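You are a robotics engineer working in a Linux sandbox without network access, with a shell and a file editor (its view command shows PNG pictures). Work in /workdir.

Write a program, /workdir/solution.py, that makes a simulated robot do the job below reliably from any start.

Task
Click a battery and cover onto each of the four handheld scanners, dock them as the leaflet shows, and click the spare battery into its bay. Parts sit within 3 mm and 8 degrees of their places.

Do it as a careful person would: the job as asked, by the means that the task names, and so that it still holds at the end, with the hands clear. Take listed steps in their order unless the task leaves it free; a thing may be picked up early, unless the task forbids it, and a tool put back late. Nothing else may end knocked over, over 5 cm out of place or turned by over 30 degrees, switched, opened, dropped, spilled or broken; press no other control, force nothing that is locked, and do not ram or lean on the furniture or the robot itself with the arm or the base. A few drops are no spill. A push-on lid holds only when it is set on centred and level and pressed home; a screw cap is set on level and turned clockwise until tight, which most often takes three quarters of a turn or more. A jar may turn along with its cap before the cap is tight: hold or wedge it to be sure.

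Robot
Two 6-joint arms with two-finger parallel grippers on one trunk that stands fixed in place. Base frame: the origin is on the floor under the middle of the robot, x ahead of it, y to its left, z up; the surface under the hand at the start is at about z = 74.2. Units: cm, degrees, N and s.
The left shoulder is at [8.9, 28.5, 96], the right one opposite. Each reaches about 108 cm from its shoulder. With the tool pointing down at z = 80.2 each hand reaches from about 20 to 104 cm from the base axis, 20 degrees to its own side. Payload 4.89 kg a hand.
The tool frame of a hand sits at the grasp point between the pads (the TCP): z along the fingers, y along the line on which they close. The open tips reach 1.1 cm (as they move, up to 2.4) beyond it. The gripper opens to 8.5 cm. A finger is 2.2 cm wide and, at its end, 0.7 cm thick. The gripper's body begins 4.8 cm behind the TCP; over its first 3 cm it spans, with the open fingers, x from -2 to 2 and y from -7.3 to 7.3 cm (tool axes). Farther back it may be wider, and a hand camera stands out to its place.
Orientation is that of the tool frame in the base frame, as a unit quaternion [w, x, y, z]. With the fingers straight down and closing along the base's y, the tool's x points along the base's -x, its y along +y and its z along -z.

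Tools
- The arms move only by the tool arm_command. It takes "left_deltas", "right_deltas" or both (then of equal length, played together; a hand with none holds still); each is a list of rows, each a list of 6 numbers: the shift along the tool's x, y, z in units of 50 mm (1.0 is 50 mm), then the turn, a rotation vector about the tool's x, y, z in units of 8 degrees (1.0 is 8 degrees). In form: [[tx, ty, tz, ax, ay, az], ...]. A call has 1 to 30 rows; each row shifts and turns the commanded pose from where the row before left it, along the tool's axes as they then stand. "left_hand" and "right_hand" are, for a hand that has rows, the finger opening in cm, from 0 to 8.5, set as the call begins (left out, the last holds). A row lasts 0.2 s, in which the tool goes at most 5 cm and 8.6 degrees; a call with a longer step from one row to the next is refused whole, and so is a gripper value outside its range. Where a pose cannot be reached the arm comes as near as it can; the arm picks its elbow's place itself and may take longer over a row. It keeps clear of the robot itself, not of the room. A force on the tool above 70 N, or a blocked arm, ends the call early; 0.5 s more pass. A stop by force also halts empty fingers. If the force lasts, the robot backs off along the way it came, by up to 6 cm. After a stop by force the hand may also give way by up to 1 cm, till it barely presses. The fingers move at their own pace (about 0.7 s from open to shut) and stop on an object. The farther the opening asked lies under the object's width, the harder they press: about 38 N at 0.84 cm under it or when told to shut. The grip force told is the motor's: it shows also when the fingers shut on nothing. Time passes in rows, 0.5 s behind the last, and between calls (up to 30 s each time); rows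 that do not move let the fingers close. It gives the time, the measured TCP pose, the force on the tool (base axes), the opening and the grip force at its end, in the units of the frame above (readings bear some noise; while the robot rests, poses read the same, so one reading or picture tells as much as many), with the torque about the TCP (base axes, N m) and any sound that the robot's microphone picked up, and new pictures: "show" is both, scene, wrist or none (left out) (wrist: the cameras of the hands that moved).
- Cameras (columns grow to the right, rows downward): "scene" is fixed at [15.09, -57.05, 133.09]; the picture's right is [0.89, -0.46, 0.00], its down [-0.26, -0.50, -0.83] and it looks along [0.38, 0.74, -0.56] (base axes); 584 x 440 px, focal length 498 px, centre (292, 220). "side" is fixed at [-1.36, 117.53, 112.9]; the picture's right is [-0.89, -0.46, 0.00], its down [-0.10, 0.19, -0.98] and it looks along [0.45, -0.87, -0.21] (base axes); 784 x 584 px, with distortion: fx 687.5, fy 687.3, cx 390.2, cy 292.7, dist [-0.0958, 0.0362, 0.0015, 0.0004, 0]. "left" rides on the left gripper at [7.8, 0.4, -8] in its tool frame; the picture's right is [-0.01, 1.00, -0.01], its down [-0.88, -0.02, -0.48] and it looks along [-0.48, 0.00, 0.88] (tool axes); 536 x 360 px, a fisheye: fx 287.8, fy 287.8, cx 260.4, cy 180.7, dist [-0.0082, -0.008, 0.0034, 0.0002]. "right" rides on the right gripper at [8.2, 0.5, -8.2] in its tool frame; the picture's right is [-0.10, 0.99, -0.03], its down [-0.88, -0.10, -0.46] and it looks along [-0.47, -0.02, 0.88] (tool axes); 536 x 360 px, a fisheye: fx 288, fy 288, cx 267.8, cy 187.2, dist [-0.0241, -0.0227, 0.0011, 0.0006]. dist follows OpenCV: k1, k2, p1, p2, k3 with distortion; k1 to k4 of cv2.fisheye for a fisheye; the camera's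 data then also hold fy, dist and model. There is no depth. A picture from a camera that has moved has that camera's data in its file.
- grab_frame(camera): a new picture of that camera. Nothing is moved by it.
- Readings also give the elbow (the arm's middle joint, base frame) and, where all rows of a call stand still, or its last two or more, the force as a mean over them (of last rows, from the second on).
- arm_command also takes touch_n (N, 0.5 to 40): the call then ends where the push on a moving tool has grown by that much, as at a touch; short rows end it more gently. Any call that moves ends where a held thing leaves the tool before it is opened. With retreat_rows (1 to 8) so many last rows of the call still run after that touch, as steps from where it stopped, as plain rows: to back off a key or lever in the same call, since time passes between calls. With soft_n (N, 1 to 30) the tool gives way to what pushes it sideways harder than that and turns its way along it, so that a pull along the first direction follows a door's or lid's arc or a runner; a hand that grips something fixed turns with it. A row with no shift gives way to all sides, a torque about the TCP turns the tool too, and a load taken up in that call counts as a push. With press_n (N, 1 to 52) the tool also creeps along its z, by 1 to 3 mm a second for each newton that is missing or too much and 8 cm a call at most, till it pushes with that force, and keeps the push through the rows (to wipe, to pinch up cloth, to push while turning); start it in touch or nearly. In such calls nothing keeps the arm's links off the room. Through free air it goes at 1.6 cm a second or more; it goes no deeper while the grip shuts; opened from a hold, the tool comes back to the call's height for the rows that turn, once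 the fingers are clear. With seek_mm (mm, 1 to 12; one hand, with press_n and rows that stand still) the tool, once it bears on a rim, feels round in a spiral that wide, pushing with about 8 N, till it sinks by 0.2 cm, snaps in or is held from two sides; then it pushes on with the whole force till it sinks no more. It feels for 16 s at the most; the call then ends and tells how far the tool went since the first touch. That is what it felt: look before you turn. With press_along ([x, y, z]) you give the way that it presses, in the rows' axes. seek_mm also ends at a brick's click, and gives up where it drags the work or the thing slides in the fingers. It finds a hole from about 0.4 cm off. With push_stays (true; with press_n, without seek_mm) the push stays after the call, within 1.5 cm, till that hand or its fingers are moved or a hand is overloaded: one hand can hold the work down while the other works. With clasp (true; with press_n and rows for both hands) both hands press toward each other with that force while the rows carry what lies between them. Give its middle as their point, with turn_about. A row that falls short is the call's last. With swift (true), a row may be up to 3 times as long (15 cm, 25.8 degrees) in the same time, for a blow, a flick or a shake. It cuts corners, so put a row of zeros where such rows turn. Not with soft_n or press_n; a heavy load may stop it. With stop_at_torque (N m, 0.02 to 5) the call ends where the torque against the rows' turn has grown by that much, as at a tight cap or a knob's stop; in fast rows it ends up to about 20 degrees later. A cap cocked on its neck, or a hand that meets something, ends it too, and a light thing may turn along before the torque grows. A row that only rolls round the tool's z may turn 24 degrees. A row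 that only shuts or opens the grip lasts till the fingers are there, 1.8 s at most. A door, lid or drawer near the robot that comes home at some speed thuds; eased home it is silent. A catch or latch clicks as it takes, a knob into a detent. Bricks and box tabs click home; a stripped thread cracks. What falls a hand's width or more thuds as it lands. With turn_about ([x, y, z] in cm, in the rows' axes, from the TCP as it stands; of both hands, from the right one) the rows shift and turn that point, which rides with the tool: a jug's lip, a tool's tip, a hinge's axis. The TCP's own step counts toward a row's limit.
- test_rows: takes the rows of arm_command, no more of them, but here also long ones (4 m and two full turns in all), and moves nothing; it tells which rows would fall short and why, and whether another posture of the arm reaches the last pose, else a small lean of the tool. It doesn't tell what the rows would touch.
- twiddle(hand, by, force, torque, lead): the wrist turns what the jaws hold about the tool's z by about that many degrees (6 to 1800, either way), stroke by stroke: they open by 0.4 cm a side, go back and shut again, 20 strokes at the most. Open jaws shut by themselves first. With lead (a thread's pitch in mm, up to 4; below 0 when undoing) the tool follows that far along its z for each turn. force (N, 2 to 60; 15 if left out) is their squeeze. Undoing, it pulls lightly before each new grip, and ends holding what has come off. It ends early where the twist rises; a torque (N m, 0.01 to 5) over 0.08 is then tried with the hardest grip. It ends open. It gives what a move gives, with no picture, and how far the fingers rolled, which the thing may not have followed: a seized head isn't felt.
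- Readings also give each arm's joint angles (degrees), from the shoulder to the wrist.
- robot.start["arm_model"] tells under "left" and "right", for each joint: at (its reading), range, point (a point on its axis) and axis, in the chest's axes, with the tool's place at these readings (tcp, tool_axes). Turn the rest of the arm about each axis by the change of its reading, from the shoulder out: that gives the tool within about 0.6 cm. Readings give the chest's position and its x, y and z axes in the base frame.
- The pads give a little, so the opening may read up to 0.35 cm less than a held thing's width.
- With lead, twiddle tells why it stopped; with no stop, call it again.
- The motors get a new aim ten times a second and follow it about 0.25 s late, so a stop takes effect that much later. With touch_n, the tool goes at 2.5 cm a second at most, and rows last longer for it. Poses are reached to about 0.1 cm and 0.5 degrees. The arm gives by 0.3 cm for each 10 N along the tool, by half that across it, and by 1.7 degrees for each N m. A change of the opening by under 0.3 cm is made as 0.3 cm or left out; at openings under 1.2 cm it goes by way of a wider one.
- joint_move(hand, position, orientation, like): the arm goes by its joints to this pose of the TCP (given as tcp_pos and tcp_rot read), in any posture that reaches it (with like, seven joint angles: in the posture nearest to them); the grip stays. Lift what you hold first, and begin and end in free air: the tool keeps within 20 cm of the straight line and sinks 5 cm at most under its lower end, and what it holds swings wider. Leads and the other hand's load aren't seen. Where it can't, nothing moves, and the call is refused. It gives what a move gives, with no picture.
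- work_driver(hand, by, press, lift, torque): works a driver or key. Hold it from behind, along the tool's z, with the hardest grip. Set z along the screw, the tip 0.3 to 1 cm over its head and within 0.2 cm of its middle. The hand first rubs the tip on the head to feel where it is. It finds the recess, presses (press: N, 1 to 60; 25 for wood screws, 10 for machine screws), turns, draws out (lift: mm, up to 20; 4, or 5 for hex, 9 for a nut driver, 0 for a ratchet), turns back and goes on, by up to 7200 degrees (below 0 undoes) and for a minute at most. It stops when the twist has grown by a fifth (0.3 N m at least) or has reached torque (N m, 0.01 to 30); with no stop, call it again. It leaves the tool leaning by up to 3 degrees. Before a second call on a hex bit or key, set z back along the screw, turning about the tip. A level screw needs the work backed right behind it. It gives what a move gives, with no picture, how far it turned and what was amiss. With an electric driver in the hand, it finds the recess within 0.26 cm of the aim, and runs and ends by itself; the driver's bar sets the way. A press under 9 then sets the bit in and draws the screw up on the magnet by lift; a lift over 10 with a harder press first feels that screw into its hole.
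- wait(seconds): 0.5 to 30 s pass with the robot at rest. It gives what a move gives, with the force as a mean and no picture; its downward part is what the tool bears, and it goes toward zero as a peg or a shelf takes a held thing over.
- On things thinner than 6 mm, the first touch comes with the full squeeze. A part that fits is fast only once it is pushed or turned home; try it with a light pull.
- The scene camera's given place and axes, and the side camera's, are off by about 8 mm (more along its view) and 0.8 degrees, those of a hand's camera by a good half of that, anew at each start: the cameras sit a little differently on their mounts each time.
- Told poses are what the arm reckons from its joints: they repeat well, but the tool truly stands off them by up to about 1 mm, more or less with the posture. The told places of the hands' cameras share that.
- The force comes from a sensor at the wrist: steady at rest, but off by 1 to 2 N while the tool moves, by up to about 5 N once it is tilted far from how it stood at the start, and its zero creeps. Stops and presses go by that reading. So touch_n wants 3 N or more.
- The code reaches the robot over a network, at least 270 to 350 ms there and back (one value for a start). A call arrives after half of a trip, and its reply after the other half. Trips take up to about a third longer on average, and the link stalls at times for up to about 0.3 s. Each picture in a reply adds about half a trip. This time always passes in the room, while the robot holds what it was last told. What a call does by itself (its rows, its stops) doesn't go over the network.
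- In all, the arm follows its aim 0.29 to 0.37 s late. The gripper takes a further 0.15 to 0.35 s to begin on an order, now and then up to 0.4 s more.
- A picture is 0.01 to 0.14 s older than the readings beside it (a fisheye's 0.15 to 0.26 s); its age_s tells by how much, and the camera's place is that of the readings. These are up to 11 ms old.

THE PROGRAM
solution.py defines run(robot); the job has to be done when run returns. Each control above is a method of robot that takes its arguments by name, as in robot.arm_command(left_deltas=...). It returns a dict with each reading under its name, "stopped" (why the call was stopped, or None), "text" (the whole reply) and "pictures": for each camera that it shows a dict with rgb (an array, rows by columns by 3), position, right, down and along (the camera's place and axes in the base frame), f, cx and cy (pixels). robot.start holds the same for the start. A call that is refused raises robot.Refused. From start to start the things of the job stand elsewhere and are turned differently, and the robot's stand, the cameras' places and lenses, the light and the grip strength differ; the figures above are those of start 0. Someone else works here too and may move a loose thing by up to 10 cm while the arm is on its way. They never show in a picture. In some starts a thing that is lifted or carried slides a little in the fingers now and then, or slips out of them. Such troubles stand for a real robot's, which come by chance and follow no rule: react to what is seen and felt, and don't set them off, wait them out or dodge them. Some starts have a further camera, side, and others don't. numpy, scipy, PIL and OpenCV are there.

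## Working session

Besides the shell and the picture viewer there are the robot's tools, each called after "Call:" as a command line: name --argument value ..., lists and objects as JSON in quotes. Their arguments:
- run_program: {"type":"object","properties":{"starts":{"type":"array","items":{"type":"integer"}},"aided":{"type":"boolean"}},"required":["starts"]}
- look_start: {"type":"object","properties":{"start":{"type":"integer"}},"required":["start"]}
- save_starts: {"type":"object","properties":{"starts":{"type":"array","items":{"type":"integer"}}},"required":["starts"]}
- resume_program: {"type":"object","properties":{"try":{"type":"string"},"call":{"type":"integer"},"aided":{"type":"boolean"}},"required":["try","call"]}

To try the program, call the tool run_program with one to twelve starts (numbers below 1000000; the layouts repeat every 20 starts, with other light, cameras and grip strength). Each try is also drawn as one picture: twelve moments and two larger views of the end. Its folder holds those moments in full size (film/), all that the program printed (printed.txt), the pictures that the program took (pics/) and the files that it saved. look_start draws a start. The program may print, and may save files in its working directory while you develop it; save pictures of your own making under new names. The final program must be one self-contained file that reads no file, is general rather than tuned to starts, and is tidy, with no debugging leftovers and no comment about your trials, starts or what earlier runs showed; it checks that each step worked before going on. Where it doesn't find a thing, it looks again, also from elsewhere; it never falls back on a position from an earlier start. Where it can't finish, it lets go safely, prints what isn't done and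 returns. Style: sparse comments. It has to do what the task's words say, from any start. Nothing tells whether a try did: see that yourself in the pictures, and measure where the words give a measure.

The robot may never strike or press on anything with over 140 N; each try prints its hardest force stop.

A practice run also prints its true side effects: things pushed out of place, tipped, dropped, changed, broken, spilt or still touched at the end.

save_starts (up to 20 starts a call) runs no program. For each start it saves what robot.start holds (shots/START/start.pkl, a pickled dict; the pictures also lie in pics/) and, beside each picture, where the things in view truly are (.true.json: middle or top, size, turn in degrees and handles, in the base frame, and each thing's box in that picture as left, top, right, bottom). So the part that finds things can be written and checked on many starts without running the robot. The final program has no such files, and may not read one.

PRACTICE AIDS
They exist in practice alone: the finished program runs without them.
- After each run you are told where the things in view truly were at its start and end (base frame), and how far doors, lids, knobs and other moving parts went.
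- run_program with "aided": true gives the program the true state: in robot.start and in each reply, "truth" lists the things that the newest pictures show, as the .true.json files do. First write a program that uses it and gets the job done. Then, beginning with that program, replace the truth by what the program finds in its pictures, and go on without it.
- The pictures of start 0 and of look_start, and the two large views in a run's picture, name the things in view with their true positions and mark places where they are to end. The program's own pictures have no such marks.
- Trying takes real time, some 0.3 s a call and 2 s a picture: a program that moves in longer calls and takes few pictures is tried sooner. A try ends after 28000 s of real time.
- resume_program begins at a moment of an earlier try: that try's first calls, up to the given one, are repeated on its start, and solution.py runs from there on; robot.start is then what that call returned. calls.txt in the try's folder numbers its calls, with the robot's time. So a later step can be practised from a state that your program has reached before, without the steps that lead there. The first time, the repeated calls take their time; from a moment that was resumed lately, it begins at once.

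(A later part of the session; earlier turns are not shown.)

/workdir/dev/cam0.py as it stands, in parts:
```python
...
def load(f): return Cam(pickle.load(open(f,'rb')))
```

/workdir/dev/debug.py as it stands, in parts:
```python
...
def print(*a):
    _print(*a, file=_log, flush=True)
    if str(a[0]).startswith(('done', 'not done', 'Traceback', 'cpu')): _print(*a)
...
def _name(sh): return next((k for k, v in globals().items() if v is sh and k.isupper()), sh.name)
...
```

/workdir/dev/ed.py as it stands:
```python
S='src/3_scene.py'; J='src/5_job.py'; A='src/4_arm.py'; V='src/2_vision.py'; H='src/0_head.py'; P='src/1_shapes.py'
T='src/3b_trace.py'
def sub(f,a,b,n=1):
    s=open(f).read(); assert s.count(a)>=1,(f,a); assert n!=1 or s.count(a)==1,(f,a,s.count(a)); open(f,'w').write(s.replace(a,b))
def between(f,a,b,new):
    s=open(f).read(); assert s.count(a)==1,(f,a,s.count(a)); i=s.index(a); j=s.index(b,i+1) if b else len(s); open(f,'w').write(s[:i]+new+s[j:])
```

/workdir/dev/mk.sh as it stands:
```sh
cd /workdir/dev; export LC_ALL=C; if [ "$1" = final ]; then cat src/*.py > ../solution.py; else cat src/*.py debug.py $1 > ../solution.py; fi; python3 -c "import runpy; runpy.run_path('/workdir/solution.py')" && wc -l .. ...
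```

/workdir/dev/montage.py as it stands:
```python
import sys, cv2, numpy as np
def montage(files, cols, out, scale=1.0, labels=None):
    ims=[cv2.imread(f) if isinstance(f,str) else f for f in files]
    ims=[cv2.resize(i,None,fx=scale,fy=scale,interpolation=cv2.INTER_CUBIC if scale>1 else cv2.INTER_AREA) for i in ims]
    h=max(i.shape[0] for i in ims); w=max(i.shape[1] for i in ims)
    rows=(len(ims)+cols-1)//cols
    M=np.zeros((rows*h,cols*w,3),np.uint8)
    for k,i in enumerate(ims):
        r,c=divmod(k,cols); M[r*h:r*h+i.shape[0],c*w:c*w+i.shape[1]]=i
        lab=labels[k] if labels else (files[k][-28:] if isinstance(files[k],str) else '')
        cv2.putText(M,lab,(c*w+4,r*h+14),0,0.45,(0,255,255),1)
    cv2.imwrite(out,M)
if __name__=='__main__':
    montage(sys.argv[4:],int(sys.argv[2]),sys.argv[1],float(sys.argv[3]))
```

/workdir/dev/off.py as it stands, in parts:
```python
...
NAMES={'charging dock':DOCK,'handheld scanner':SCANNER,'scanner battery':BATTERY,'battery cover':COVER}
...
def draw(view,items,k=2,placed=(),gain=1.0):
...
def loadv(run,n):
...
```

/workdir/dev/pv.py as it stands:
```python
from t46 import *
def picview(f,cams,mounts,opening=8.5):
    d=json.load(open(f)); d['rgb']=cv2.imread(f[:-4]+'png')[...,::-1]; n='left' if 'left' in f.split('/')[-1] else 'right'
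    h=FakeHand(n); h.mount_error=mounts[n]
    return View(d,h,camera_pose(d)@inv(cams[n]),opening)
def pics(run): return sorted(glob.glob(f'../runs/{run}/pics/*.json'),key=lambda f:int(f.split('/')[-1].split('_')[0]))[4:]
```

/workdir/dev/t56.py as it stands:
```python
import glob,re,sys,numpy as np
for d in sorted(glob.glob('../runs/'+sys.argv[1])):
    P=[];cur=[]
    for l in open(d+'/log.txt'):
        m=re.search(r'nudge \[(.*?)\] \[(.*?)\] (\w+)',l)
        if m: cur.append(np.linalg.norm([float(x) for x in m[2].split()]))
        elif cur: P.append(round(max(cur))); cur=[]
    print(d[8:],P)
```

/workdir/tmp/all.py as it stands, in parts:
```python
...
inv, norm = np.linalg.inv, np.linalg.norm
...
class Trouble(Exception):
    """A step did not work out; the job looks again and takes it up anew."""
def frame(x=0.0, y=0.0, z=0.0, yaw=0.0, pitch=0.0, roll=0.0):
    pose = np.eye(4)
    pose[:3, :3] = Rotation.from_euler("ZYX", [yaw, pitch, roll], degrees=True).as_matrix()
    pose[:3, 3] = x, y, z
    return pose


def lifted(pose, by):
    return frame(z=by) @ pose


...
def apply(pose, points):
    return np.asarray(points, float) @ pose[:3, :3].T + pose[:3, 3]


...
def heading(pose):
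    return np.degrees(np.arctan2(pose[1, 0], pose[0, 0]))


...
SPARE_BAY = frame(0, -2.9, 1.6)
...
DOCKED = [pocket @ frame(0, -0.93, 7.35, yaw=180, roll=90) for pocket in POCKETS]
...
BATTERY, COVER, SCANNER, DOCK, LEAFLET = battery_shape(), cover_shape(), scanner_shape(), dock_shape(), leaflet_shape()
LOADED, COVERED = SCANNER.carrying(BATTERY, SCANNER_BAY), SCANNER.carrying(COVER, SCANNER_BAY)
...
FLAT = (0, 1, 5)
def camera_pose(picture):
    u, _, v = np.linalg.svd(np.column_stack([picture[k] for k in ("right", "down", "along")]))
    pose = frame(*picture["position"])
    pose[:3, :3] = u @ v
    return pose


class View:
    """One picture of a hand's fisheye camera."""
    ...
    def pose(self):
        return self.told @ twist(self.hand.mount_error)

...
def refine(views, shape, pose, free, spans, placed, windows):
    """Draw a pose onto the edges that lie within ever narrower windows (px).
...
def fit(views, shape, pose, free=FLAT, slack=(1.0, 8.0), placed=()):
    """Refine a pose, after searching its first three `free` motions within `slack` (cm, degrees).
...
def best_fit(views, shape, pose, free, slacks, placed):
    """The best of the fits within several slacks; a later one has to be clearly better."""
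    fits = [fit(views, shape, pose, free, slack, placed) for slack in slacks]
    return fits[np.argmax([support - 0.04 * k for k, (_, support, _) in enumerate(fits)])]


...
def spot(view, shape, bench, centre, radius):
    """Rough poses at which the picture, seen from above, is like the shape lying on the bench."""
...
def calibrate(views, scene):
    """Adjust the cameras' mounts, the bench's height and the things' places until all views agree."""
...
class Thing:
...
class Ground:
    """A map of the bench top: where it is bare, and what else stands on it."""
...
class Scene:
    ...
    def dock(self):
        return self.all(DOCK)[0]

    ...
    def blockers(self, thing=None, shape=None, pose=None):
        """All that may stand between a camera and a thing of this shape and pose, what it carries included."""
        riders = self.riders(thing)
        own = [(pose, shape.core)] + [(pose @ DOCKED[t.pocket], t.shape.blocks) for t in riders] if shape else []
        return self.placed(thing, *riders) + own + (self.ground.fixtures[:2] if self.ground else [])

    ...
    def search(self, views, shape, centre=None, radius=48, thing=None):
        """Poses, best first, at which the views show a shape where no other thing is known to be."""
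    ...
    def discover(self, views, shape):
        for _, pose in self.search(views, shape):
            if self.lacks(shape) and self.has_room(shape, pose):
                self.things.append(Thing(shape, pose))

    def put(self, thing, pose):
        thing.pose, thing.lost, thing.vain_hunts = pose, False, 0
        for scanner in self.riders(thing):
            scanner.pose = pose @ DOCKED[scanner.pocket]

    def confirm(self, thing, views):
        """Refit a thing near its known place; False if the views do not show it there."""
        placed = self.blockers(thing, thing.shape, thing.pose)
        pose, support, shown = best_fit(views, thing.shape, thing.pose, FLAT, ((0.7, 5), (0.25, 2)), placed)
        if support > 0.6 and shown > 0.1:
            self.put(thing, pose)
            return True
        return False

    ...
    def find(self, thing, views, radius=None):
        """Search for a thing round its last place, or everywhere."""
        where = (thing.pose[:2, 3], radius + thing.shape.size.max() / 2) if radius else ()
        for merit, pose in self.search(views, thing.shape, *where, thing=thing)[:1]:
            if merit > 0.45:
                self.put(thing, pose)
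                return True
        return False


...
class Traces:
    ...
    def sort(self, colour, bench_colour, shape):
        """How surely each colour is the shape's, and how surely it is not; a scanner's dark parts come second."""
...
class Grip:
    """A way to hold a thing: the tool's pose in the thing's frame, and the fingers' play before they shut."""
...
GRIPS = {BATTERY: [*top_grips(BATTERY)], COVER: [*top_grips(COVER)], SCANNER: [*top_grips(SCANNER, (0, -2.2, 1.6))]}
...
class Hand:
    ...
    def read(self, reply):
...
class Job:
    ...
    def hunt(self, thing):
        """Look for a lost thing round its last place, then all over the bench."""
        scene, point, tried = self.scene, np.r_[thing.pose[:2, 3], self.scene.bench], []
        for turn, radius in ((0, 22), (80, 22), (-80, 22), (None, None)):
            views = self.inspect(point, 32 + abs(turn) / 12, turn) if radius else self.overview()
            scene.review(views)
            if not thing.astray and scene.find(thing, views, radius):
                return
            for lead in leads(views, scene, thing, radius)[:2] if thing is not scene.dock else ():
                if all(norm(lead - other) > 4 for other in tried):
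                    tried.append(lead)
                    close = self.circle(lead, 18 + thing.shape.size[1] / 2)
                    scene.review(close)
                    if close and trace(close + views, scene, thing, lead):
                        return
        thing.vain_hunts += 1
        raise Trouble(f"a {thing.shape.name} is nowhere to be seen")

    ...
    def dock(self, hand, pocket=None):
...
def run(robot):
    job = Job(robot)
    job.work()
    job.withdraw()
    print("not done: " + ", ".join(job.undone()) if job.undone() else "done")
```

View /workdir/tmp/m1.png

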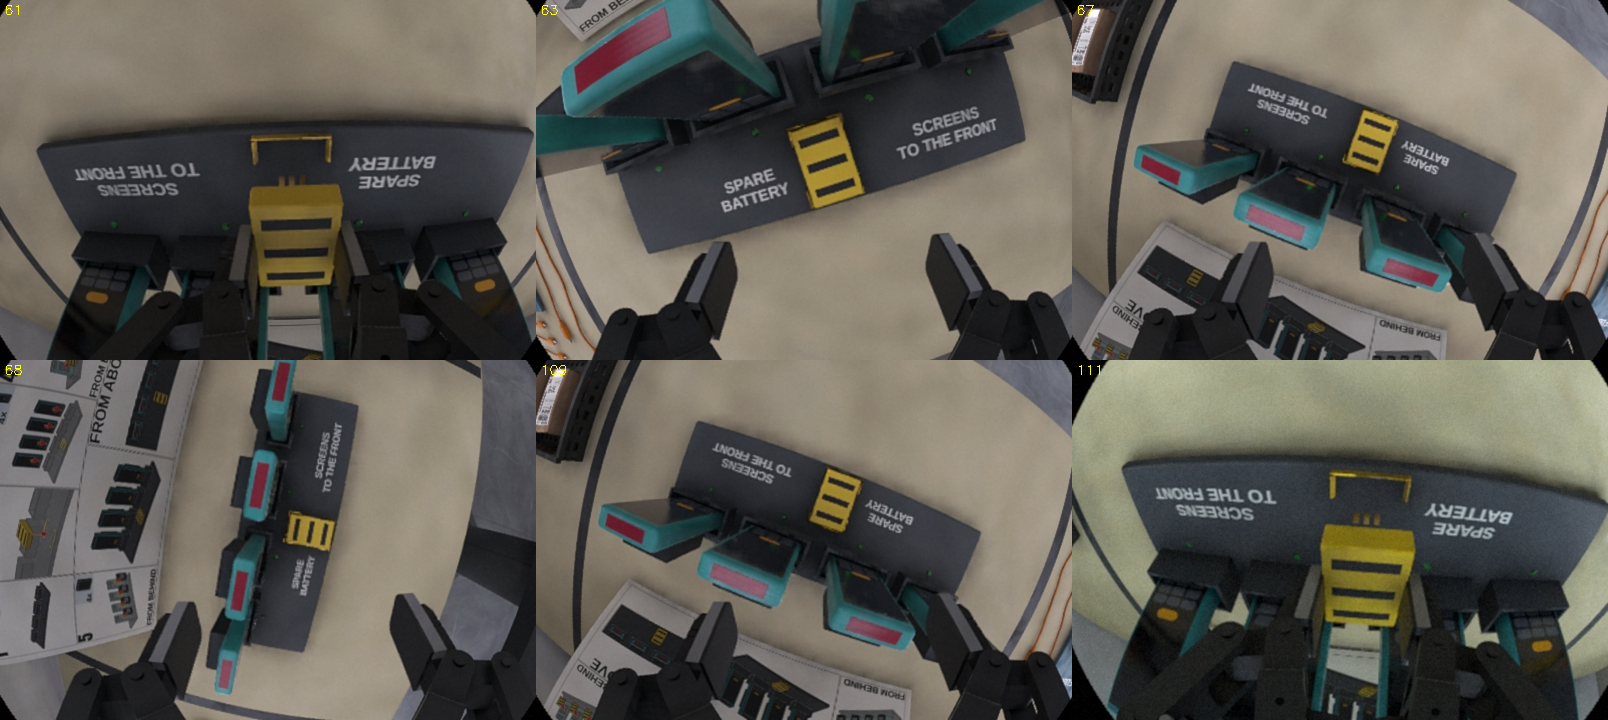

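```bash
cd /workdir/dev && cat sets.py | head -40; grep -h 'confirm DOCK\|confirm STOCKED' ../runs/0[34]*/log.txt | grep -o 'sup [0-9.]*' | cut -d' ' -f2 | sort -n | awk '{a[NR]=$1} END{print NR; for(i=1;i<=20;i++) printf "%s ",a[i]; print "", a[int(NR*.05)],a[int(NR/2)]}'; for k in SCANNER LOADED COVERED 'COVER(' BATTERY; do grep -h "confirm $k" ../runs/0[34]*/log.txt | grep True | grep -o 'sup [0-9.]*' | cut -d' ' -f2 | sort -n | awk -v k="$k" '{a[NR]=$1} END{printf "%s %d: ",k,NR; for(i=1;i<=8;i++) printf "%s ",a[i]; print "", a[int(NR*.05)],a[int(NR/2)]}'; done
```

```text
from off import *
def sets(which=None):
    """name, overview views, close views, truth [(shape,pose)], bench"""
    for s in range(100,120):
        if which and s not in which: continue
        V,T,bench,H=survey_set(s)
        yield s,[V[n] for n in ('l0','l1','r0','r1')],[V[h+str(i)] for h in 'lr' for i in (3,4,5,6)],T,bench
    done=set()
    for d in sorted(glob.glob('../runs/0[1-9]?_start*')):
        s=int(d.split('start')[1])
        if s in done or (which and s not in which) or not glob.glob(d+'/v012.pkl') or not glob.glob(d+'/v001.pkl') or not glob.glob(d+'/log.txt'): continue
        done.add(s); log=open(d+'/log.txt').read().split('\n'); k=4*sum('overview' in l for l in log[1:3])
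        H={n:FakeHand(n) for n in ('left','right')}; T=[]
        def L(n):
            p=pickle.load(open(f'{d}/v{n:03d}.pkl','rb')); v=View(p,H[p['hand']],p['tcp'],p['opening'])
            for t in p['truth'] or []:
                if t['name'] in NAMES and not any(np.hypot(*(np.array(t['centre'][:2])-o['centre'][:2]))<1 for o in T): T.append(t)
            return v
        ov=[L(n) for n in range(1,5)]; cl=[L(n) for n in range(k+1,k+9)]
        if not T: continue
        bench=np.mean([t['foot_top_z'][0] for t in T])
        yield s,ov,cl,[(NAMES[t['name']],frame(*t['centre'][:2],bench,t['yaw'])) for t in T],bench
759
0.70 0.73 0.73 0.73 0.73 0.73 0.73 0.74 0.75 0.76 0.76 0.76 0.76 0.77 0.77 0.78 0.78 0.78 0.78 0.79  0.81 0.92
SCANNER 155: 0.65 0.66 0.71 0.74 0.74 0.76 0.77 0.77  0.77 0.95
LOADED 315: 0.68 0.78 0.78 0.82 0.84 0.85 0.87 0.88  0.91 0.99
COVERED 320: 0.83 0.84 0.86 0.86 0.86 0.87 0.87 0.87  0.89 0.95
COVER( 179: 0.62 0.77 0.83 0.83 0.84 0.84 0.84 0.85  0.85 0.96
BATTERY 219: 0.85 0.97 0.99 0.99 1.00 1.00 1.00 1.00  1.00 1.00
```

```bash
cd /workdir/dev && cat > t58.py <<'E'
from pv import *
import os
def rebuild(run):
    F=sorted(glob.glob(f'../runs/{run}/pics/*.json'),key=lambda f:int(f.split('/')[-1].split('_')[0]))
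    fs=[f for f in F if not f.split('/')[-1].startswith('000')]
    st=pickle.load(open(f"../shots/{run.split('start')[1]}/start.pkl",'rb'))
    j=Job(types.SimpleNamespace(start=st)); H={h.name:h for h in j.hands}
    def V(k,opening=8.5):
        d=json.load(open(fs[k])); d['rgb']=cv2.imread(fs[k][:-4]+'png')[...,::-1]; h=H['left' if 'left' in fs[k].split('/')[-1] else 'right']
        return View(d,h,camera_pose(d)@inv(h.camera),opening)
    ov=[V(k) for k in range(4)]; cl=[V(k) for k in range(4,12)]; sc=j.scene
    for sh in (SCANNER,BATTERY): sc.discover(ov,sh)
    calibrate(ov+cl,sc); sc.discover(ov+cl,DOCK); calibrate(ov+cl,sc); sc.ground=Ground(ov,sc)
    return j,sc,V
if __name__=='__main__':
    j,sc,V=rebuild('049_start8006'); dock=sc.dock; sc.things=[dock]; P=dock.pose.copy()
    for k in range(4): t=Thing(COVERED,P@DOCKED[k]); t.pocket=k; sc.things.append(t)
    print(P[:3,3],heading(P)); ims=[]
    for k in (61,111):
        v=V(k,3.6); best=max(((*best_fit([v],BATTERY,v.tool@inv(g.tool),g.free,((0.4,4),),[])[1::-1],) for g in GRIPS[BATTERY] if g.width<4 and g.play>1),key=lambda f:f[0])
        b=Thing(BATTERY,best[1]); b.held=True; sc.things.append(b)
        pl=sc.blockers(dock,DOCK,P)
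        for sl in ((0.7,5),(0.25,2)):
            p,s,sh=fit([v],DOCK,P,FLAT,sl,pl); print(k,sl,(inv(P)@p)[:2,3],heading(inv(P)@p),s,sh)
        p2,s,_=refine([v],DOCK,P,list(FLAT),np.array([.3,.3,.03]),pl,(4,3,2,2)); print('refine',(inv(P)@p2)[:2,3],s)
        ims.append(draw(v,[(DOCK,p)],k=1.5,placed=pl,gain=1.3)); sc.things.remove(b)
    b=Thing(BATTERY,P@SPARE_BAY@frame(z=.15)); sc.things.append(b)
    for k in (67,68,69,109):
        v=V(k); pl=sc.blockers(dock,DOCK,P); print(k,best_fit([v],DOCK,P,FLAT,((0.7,5),(0.25,2)),pl)[1:],[(round(float(l),2),p[:2,3],round(heading(p))) for l,p in spot(v,DOCK,sc.bench,P[:2,3],40)],[round(float(m),2) for m,p in sc.search([v],DOCK,P[:2,3],40,dock)])
    montage(ims,2,'../tmp/m1.png',1,['61','111'])
E
echo
```

```text
(no output)
```

Call:
save_starts --starts '[8006]'

```text
shots/8006: start.pkl, pics/000_scene.true.json, pics/000_right.true.json, pics/000_left.true.json, pics/000_side.true.json
```

```bash
cd /workdir/dev && OMP_NUM_THREADS=1 python3 t58.py
```

```text
[63.56  0.03 73.04] -89.38993191868987
61 (0.7, 5) [-0.03  0.05] 0.19397229964805043 0.5486363636363636 0.40725657164013324
61 (0.25, 2) [-0.03  0.05] 0.18811280330283903 0.5668181818181818 0.40725657164013324
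refine [-0.03  0.04] 0.5486363636363636
111 (0.7, 5) [-0.02  0.05] 0.11136381461543067 0.7727468736524364 0.46361455417832864
111 (0.25, 2) [-0.02  0.05] 0.11278277444597787 0.7731780940060372 0.46361455417832864
refine [-0.02  0.05] 0.7727468736524364
67 (np.float64(0.6802030456852792), np.float64(0.6655405405405406)) [(0.58, array([63.54, -0.64]), -92), (0.54, array([64.89, -0.11]), -96), (0.36, array([ 66.22, -10.32]), -72)] [0.4, 0.4]
68 (np.float64(0.804945054945055), np.float64(0.6190476190476191)) [(0.5, array([62.23, -0.02]), -88), (0.45, array([65.56,  0.1 ]), 92), (0.42, array([84.29, -6.84]), -96), (0.4, array([89.16, -7.08]), 92), (0.37, array([30.48, -7.8 ]), -88), (0.36, array([31.03, -4.44]), 92)] []
69 (np.float64(0.6459459459459459), np.float64(0.6271186440677966)) [(0.63, array([63.56,  0.03]), -88), (0.51, array([67.56, -0.11]), 88), (0.39, array([30.59, -8.16]), -92)] [0.41]
109 (np.float64(0.7106598984771574), np.float64(0.6655405405405406)) [(0.6, array([63.54, -0.64]), -92), (0.55, array([64.89, -0.11]), -96), (0.38, array([ 66.14, -10.32]), -76), (0.36, array([89.16, -7.08]), 92), (0.35, array([ 65.7 , -10.61]), -68)] [0.43, 0.42]
```

View /workdir/tmp/m1.png

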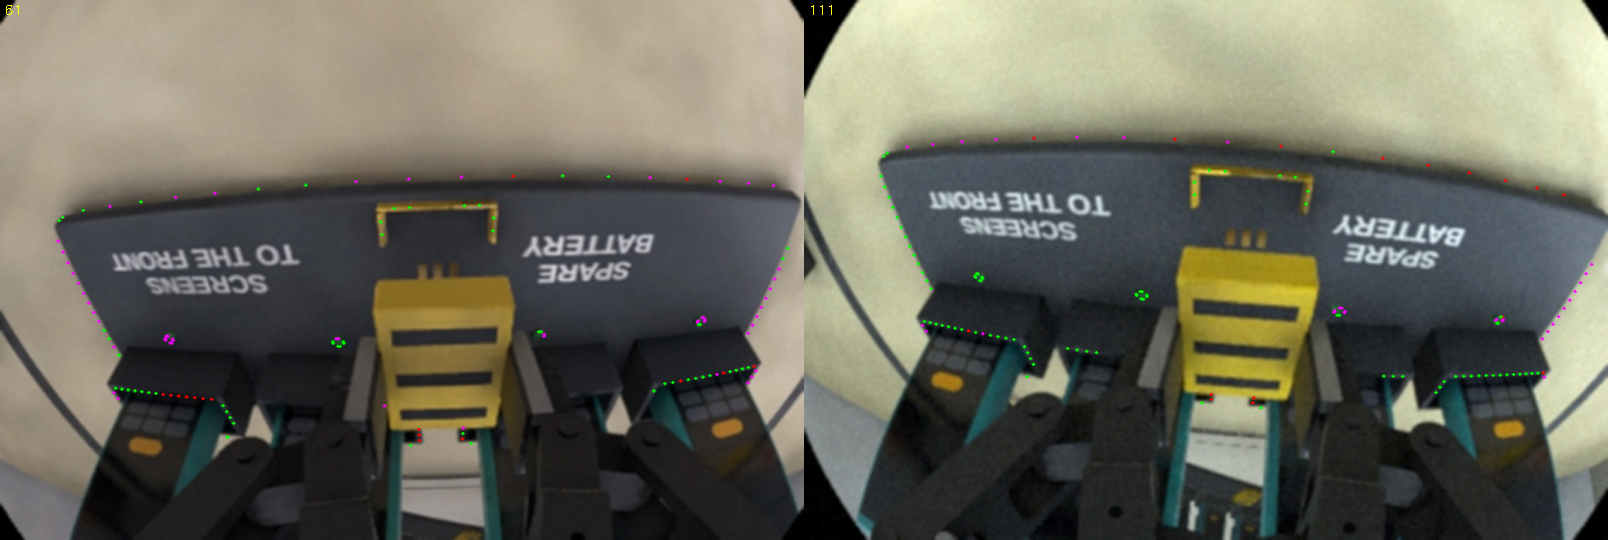

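```bash
cd /workdir/dev && sed -i 's/p,s,sh=fit(\[v\],DOCK,P,FLAT,sl,pl); print(k,sl,(inv(P)@p)\[:2,3\]/p,s,sh=fit([v],DOCK,P,FLAT+(2,),sl,pl); print(k,sl,(inv(P)@p)[:3,3]/' t58.py && OMP_NUM_THREADS=1 python3 t58.py | head -5; cat > t59.py <<'E'
from off import *
import os
R={'spare':[],'dock':[],'straighten':[]}
for d in sorted(glob.glob('../runs/'+sys.argv[1])):
    if not os.path.exists(d+'/log.txt'): continue
    L=open(d+'/log.txt').read().split('\n'); run=d.split('/')[-1]
    for i,l in enumerate(L):
        kind='dock' if '] dock ' in l else 'spare' if '] insert' in l and '[DOCK' in l else 'straighten' if '] straighten' in l and i%4==0 else None
        if kind and (m:=re.match(r'\s+v(\d+) (grip|confirm)',L[i+1])):
            try: v,sc=loadv(run,int(m[1]))
            except Exception as e: continue
            if not v.truth: continue
            e0=0
            for t in sc.things:
                if t.held:
                    g=Grip(v.d['grip'],5.6,1); t.pose=best_fit([v],t.shape,t.pose,g.free,((0.4,4),(1.5,20)),sc.blockers(t,t.shape,t.pose))[0]
                    c=apply(t.pose,(0,0,1.1 if kind=='dock' else .65)); e0=min((c-u['centre'] for u in v.truth if NAMES.get(u['name']) is t.shape.kind),key=norm)
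            D=[u for u in v.truth if u['name']=='charging dock'][0]; k=sc.dock; row=[]
            for free in (FLAT,FLAT+(2,)):
                p,s,_=best_fit([v],k.shape,k.pose,free,((0.7,5),(0.25,2)),sc.blockers(k,k.shape,k.pose))
                row+=[s,*(p[:3,:3].T@(apply(p,(0,0,2.1))-D['centre']-e0))]
            R[kind].append(row)
for k,r in R.items(): r=np.array(r); print(k,len(r),'min sup',np.sort(r[:,0])[:3],np.sort(r[:,4])[:3],'\n mean',r.mean(0),'\n std ',r.std(0),'\n max ',abs(r).max(0))
E
OMP_NUM_THREADS=1 python3 t59.py '0[34]*'
```

```text
[63.56  0.03 73.04] -89.38993191868987
61 (0.7, 5) [-0.01  0.14 -0.13] -0.07536335042198133 0.7990654205607477 0.396149574231766
61 (0.25, 2) [-0.01  0.13 -0.13] -0.07492287549696974 0.7990654205607477 0.396149574231766
refine [-0.03  0.04] 0.5486363636363636
111 (0.7, 5) [-0.    0.14 -0.09] 0.09829672177010167 0.8863247863247864 0.4659498207885305
spare 37 min sup [0.73 0.73 0.74] [0.79 0.8  0.81] 
 mean [ 0.84 -0.   -0.02 -0.07  0.86  0.    0.02 -0.11] 
 std  [0.05 0.04 0.06 0.05 0.04 0.04 0.05 0.04] 
 max  [0.91 0.09 0.16 0.16 0.93 0.09 0.09 0.18]
dock 156 min sup [0.83 0.84 0.85] [0.82 0.85 0.85] 
 mean [ 0.93  0.02 -0.    0.06  0.93  0.03 -0.01  0.08] 
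 std  [0.03 0.05 0.05 0.05 0.03 0.05 0.05 0.05] 
 max  [0.99 0.14 0.13 0.18 0.99 0.14 0.13 0.24]
straighten 139 min sup [0.81 0.81 0.83] [0.82 0.83 0.84] 
 mean [ 0.92 -0.01  0.03 -0.08  0.92 -0.    0.03 -0.09] 
 std  [0.04 0.06 0.05 0.05 0.04 0.06 0.05 0.07] 
 max  [0.99 0.17 0.14 0.17 0.99 0.16 0.15 0.22]
```

```bash
cd /workdir/dev && python3 - <<'E'
from ed import *
sub(S,'''        pose, support, shown = best_fit(views, thing.shape, thing.pose, FLAT, ((0.7, 5), (0.25, 2)), placed)
        if support > 0.6 and shown > 0.1:
            self.put(thing, pose)
''','''        free = (*FLAT, 2) if thing is self.dock else FLAT  # over the dock's length a slight error in height shows
        pose, support, shown = best_fit(views, thing.shape, thing.pose, free, ((0.7, 5), (0.25, 2)), placed)
        if support > 0.6 and shown > 0.1:
            self.put(thing, lifted(pose, thing.pose[2, 3] - pose[2, 3]))
''')
sub(S,"            if merit > 0.45:\n","            if merit > (0.3 if thing is self.dock else 0.45):\n")
sub(J,'''            if not thing.astray and scene.find(thing, views, radius):
                return
''','''            if thing is scene.dock and scene.confirm(thing, views):
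                return
            if not thing.astray and scene.find(thing, views, radius):
                return
''')
E
cat inject.py; cat > inject2.py <<'E'

# force a failed look at the dock (and at others) now and then
_loc = Job.locate; _rng = np.random.default_rng(1); _seen = set()
def _locate(self, thing, view):
    key = (_name(thing.shape), sum(t.pocket is not None for t in self.scene.things) if thing is self.scene.dock else 0, any(h.load for h in self.hands))
    if key not in _seen and key[1] in (0, 2, 4):
        _seen.add(key); thing.lost = True
        raise Trouble(f"blind {key}")
    return _loc(self, thing, view)
Job.locate = _locate
E
bash mk.sh inject2.py; awk 'length>120' src/*.py
```

```text
# ---- injected drops (development only)
import random
_send = Hand.send
def _drop_send(h, rows, contact=False, **how):
    rnd = _S.setdefault('rnd', random.Random(int(1e4 * abs(h.camera[0, 3] * 1e3 % 1))))
    t = h.load
    if t and 'touch_n' not in how and len(rows) > 7 and _S.get('drops', 0) < DROPS and getattr(t, 'drops', 0) < 1 and rnd.random() < RATE[t.shape.kind.name]:
        k = rnd.randrange(2, len(rows)); _S['drops'] = _S.get('drops', 0) + 1; t.drops = 1
        _send(h, rows[:k], **how)
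        if t.shape.kind is not SCANNER and rnd.random() < 0.35:
            j = _S['job']
            for _ in range(8):
                p = lifted(h.pose, rnd.uniform(1, 4)) @ frame(pitch=rnd.uniform(-45, 70), roll=rnd.uniform(-40, 40))
                if j.strain(h, h.line(h.pose, p, 2), h.outline(), j.airspace(h), 0.5) < NEVER:
                    h.move(p); break
        print(f"    DROP {_p(t)} z {t.pose[2,3]:.1f}")
        h.forget_load(); _send(h, STILL, **{h.name + '_hand': 8.5}); t.lost = t.astray = True
        raise Trouble('dropped on purpose')
    return _send(h, rows, contact, **how)
Hand.send = _drop_send
DROPS = 12; RATE = dict(battery=0.6, cover=0.6, scanner=0.35)
2036 ../solution.py
```

Call:
run_program --starts '[8006,7015,8009,450]' --aided true

```text
start 8006: the program ran to its end; ended at 1171 s after 432 calls; force stops 0; side effects: none; picture: runs/051_start8006/film.png
truly, at the start (base frame, cm): charging dock middle [63.6, 0.0, 75.2], turned -89.0 degrees; handheld scanner middle [45.6, 15.5, 74.2], turned -98.0 degrees; handheld scanner middle [46.8, 6.1, 74.2], turned -80.0 degrees; handheld scanner middle [47.9, -2.7, 74.2], turned -89.0 degrees; handheld scanner middle [47.3, -14.4, 74.2], turned -79.0 degrees; scanner battery middle [44.1, 23.5, 73.7], turned -2.0 degrees; scanner battery middle [78.0, -26.6, 73.7], turned 96.0 degrees; scanner battery middle [44.2, 31.2, 73.7], turned 119.0 degrees; scanner battery middle [75.0, 16.5, 73.7], turned -107.0 degrees; scanner battery middle [54.4, -21.8, 73.7], turned -164.0 degrees; battery cover middle [41.0, -25.9, 73.9], turned -149.0 degrees; battery cover middle [64.3, -28.6, 73.9], turned -49.0 degrees; battery cover middle [56.4, 29.5, 73.9], turned -136.0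 degrees; battery cover middle [68.9, 29.9, 73.9], turned -119.0 degrees; small parcel middle [45.7, -41.7, 77.1], turned -90.0 degrees; small parcel middle [59.9, -43.4, 76.5], turned -89.0 degrees
truly, at the end (base frame, cm): charging dock middle [63.6, 0.0, 75.2], turned -89.0 degrees; handheld scanner middle [67.0, 13.2, 81.9], turned 91.0 degrees; handheld scanner middle [67.1, 4.4, 81.9], turned 91.0 degrees; handheld scanner middle [67.3, -13.1, 81.9], turned 91.0 degrees; handheld scanner middle [67.2, -4.4, 81.9], turned 91.0 degrees; scanner battery middle [68.6, -4.4, 82.5], turned 91.0 degrees; scanner battery middle [60.7, 0.0, 75.2], turned 91.0 degrees; scanner battery middle [68.4, 13.2, 82.5], turned 91.0 degrees; scanner battery middle [68.5, 4.4, 82.5], turned -89.0 degrees; scanner battery middle [68.7, -13.1, 82.5], turned -89.0 degrees; battery cover middle [68.9, -13.1, 82.5], turned -89.0 degrees; battery cover middle [68.6, 4.4, 82.5], turned -89.0 degrees; battery cover middle [68.8, -4.4, 82.5], turned -89.0 degrees; battery cover middle [68.6, 13.2, 82.5], turned -89.0 degrees; small parcel middle [45.9, -49.8, 77.7], turned -89.0 degrees; small parcel middle [46.1, -57.8, 76.4], turned -89.0 degrees
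done
cpu 87 calls 432 pics 108 clock 1170.7

start 7015: the program ran to its end; ended at 1265 s after 465 calls; force stops 0; side effects: none; picture: runs/051_start7015/film.png
truly, at the start (base frame, cm): charging dock middle [71.1, 18.7, 76.2], turned -86.0 degrees; handheld scanner middle [51.4, 26.8, 75.2], turned -81.0 degrees; handheld scanner middle [52.5, 17.8, 75.2], turned -75.0 degrees; handheld scanner middle [52.8, 10.3, 75.2], turned -73.0 degrees; handheld scanner middle [55.5, 2.3, 75.2], turned -76.0 degrees; scanner battery middle [61.2, -12.9, 74.7], turned -1.0 degrees; scanner battery middle [54.6, 45.8, 74.7], turned 82.0 degrees; scanner battery middle [83.1, 15.9, 74.7], turned 154.0 degrees; scanner battery middle [52.8, -11.1, 74.7], turned 11.0 degrees; scanner battery middle [71.7, -5.2, 74.7], turned 84.0 degrees; battery cover middle [87.6, 41.6, 74.9], turned 135.0 degrees; battery cover middle [50.8, 36.9, 74.9], turned 28.0 degrees; battery cover middle [64.9, 42.1, 74.9], turned -127.0 degrees; battery cover middle [85.5, -11.4, 74.9], turned 85.0 degrees; orange plug middle [72.6, 55.4, 74.7], turned -104.0 degrees; orange lead middle [58.6, 57.4, 74.4]
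truly, at the end (base frame, cm): charging dock middle [71.1, 18.7, 76.2], turned -86.0 degrees; handheld scanner middle [74.9, 14.6, 82.9], turned 94.0 degrees; handheld scanner middle [75.5, 5.7, 82.9], turned 94.0 degrees; handheld scanner middle [73.9, 32.2, 82.9], turned 94.0 degrees; handheld scanner middle [74.4, 23.2, 82.9], turned 94.0 degrees; scanner battery middle [76.9, 5.8, 83.5], turned 94.0 degrees; scanner battery middle [75.2, 32.2, 83.5], turned 94.0 degrees; scanner battery middle [76.3, 14.7, 83.5], turned 94.0 degrees; scanner battery middle [75.8, 23.3, 83.5], turned 94.0 degrees; scanner battery middle [68.2, 18.5, 76.1], turned 93.0 degrees; battery cover middle [77.1, 5.8, 83.5], turned 94.0 degrees; battery cover middle [75.4, 32.3, 83.5], turned 94.0 degrees; battery cover middle [76.5, 14.7, 83.5], turned -86.0 degrees; battery cover middle [75.9, 23.3, 83.5], turned 94.0 degrees; orange plug middle [44.4, 55.6, 74.7], turned -76.0 degrees; orange plug middle [42.8, 61.2, 74.7], turned -99.0 degrees
done
cpu 77 calls 465 pics 101 clock 1264.4

start 8009: the program ran to its end; ended at 1028 s after 375 calls; force stops 0; side effects: none; picture: runs/051_start8009/film.png
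truly, at the start (base frame, cm): charging dock middle [70.7, 11.3, 75.4], turned 86.0 degrees; handheld scanner middle [68.4, 35.0, 74.4], turned -83.0 degrees; handheld scanner middle [51.9, 13.5, 74.4], turned -88.0 degrees; handheld scanner middle [51.8, 2.7, 74.4], turned 102.0 degrees; handheld scanner middle [53.6, -8.8, 74.4], turned -97.0 degrees; scanner battery middle [42.6, 36.8, 74.0], turned -5.0 degrees; scanner battery middle [52.7, 36.9, 74.0], turned 32.0 degrees; scanner battery middle [83.6, 2.1, 74.0], turned 170.0 degrees; scanner battery middle [88.8, 43.4, 74.0], turned -18.0 degrees; scanner battery middle [65.7, 43.9, 74.0], turned -107.0 degrees; battery cover middle [51.1, -21.6, 74.2], turned 38.0 degrees; battery cover middle [60.2, -20.3, 74.2], turned -33.0 degrees; battery cover middle [70.3, -17.7, 74.2], turned 107.0 degrees; battery cover middle [81.6, -15.2, 74.2], turned 101.0 degrees; orange plug middle [45.2, 42.4, 73.9], turned -98.0 degrees; orange lead middle [58.3, 46.8, 73.7]
truly, at the end (base frame, cm): charging dock middle [70.7, 11.3, 75.4], turned 86.0 degrees; handheld scanner middle [67.5, 15.8, 82.1], turned -94.0 degrees; handheld scanner middle [66.4, -1.6, 82.1], turned -94.0 degrees; handheld scanner middle [66.9, 7.1, 82.1], turned -94.0 degrees; handheld scanner middle [68.1, 24.6, 82.1], turned -94.0 degrees; scanner battery middle [73.6, 11.1, 75.4], turned 86.0 degrees; scanner battery middle [65.0, -1.5, 82.7], turned -94.0 degrees; scanner battery middle [66.7, 24.7, 82.7], turned -94.0 degrees; scanner battery middle [66.1, 15.9, 82.7], turned 86.0 degrees; scanner battery middle [65.5, 7.2, 82.7], turned 86.0 degrees; battery cover middle [65.3, 7.2, 82.7], turned -94.0 degrees; battery cover middle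 [66.5, 24.7, 82.7], turned 86.0 degrees; battery cover middle [66.0, 15.9, 82.7], turned -94.0 degrees; battery cover middle [64.8, -1.5, 82.7], turned -94.0 degrees; orange plug middle [44.7, 53.2, 73.9], turned -52.0 degrees; orange plug middle [40.9, 61.7, 73.9], turned 9.0 degrees
done
cpu 59 calls 375 pics 88 clock 1028.0

start 450: the program ran to its end; ended at 1318 s after 463 calls; force stops 0; side effects: none; picture: runs/051_start450/film.png
truly, at the start (base frame, cm): charging dock middle [78.3, -7.2, 76.5], turned -92.0 degrees; handheld scanner middle [59.5, 14.9, 75.5], turned -90.0 degrees; handheld scanner middle [60.3, 3.9, 75.5], turned -98.0 degrees; handheld scanner middle [60.4, -8.2, 75.5], turned -72.0 degrees; handheld scanner middle [61.2, -16.8, 75.5], turned -80.0 degrees; scanner battery middle [55.2, 25.7, 75.0], turned -140.0 degrees; scanner battery middle [89.9, -0.2, 75.0], turned -126.0 degrees; scanner battery middle [83.4, -31.2, 75.0], turned -144.0 degrees; scanner battery middle [69.0, -36.0, 75.0], turned 3.0 degrees; scanner battery middle [89.6, 24.5, 75.0], turned -149.0 degrees; battery cover middle [64.5, 25.3, 75.2], turned 151.0 degrees; battery cover middle [56.0, -36.6, 75.2], turned -7.0 degrees; battery cover middle [92.2, -30.2, 75.2], turned 87.0 degrees; battery cover middle [76.4, 18.5, 75.2], turned 167.0 degrees; small parcel middle [64.3, -50.6, 78.3], turned -91.0 degrees; orange plug middle [58.7, 32.5, 75.0], turned -87.0 degrees
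truly, at the end (base frame, cm): charging dock middle [78.3, -7.2, 76.5], turned -92.0 degrees; handheld scanner middle [82.2, 5.8, 83.2], turned 88.0 degrees; handheld scanner middle [81.7, -11.7, 83.2], turned 88.0 degrees; handheld scanner middle [82.0, -3.0, 83.2], turned 88.0 degrees; handheld scanner middle [81.4, -20.6, 83.2], turned 88.0 degrees; scanner battery middle [83.0, -11.8, 83.8], turned -92.0 degrees; scanner battery middle [83.4, -3.0, 83.8], turned -92.0 degrees; scanner battery middle [75.4, -7.1, 76.4], turned -92.0 degrees; scanner battery middle [82.8, -20.6, 83.8], turned -92.0 degrees; scanner battery middle [83.6, 5.8, 83.8], turned -92.0 degrees; battery cover middle [83.2, -11.8, 83.8], turned 88.0 degrees; battery cover middle [83.0, -20.6, 83.8], turned -92.0 degrees; battery cover middle [83.6, -3.0, 83.8], turned -92.0 degrees; battery cover middle [83.8, 5.8, 83.8], turned 88.0 degrees; orange plug middle [53.8, 47.2, 75.0], turned 1.0 degrees; small parcel middle [64.4, -58.6, 78.9], turned -89.0 degrees
done
cpu 94 calls 463 pics 110 clock 1317.5
```

```bash
cd /workdir/dev && python3 sm.py '051_*' 1300 | sed "s/<blind ('\([A-Z]*\)'[^>]*>/B:\1/g"; python3 t56.py '051_*'; grep -h 'confirm DOCK\|confirm STOCKED' ../runs/051*/log.txt | grep -o 'sup [0-9.]*' | cut -d' ' -f2 | sort -n | head -8 | tr '\n' ' '; cat ../runs/047_start7015/printed.txt
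```

```text
051_start450 B:BATTERY i B:SCANNER i B:LOADED i <the battery slipped out of the right hand> T(v25 B0) i i i B:COVER i B:LOADED i B:COVERED <the right hand missed the cover> i i i p d B:DOCK d p d p d B:DOCK d p d <the scanner slipped out of the right hand> T(v73 S179) ret p set T(v78 S179) ret p d B:DOCK i <the battery> T(v92 B19) ret i set i <the battery> T(v98 B25) ret i B:DOCK i B:STOCKED <done>  

051_start7015 B:BATTERY i B:SCANNER i B:LOADED i <the right hand missed the battery> i i B:COVER i B:LOADED i B:COVERED i pre i pre i pre p d B:DOCK d p d p d B:DOCK d <the scanner slipped out of the left hand> T(v66 S165) ret <the scanner> T(v70 S164) ret p d p d B:DOCK i B:DOCK i B:STOCKED <done>  

051_start8006 B:BATTERY i B:SCANNER i B:LOADED i i <the right hand missed the battery> i B:COVER i B:LOADED i B:COVERED i i i p d B:DOCK d p d p d B:DOCK d <the scanner slipped out of the right hand> T(v67 S0) p <the scanner> T(v73 S0) p d B:DOCK i <the battery slipped out of the right hand> T(v95 B0) i B:DOCK i B:STOCKED <done>  

051_start8009 B:BATTERY i B:SCANNER i B:LOADED <the left hand missed the battery> i i i B:COVER i B:LOADED i B:COVERED i i i p d B:DOCK d p d p d B:DOCK d p d B:DOCK i B:DOCK i B:STOCKED <done>  

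051_start450 [31, 30, 31, 28, 29, 19, 20, 29, 20]
051_start7015 [32, 44, 43, 46, 40, 53, 45, 40, 47, 40, 43, 42]
051_start8006 [18, 21, 20, 20, 18, 34, 31, 32, 19]
051_start8009 [19, 21, 18, 17, 30, 31, 28, 29, 15]
0.70 0.72 0.75 0.76 0.76 0.76 0.77 0.80 the scanner slipped out of the left hand
done
```

```bash
cd /workdir/dev && bash mk.sh final && awk 'length>120' ../solution.py; md5sum ../solution.py; cp ../solution.py ../tmp/final_052.py
```

```text
1924 ../solution.py
70df88438bd735fdf5c83ce9e38780ec  ../solution.py
```

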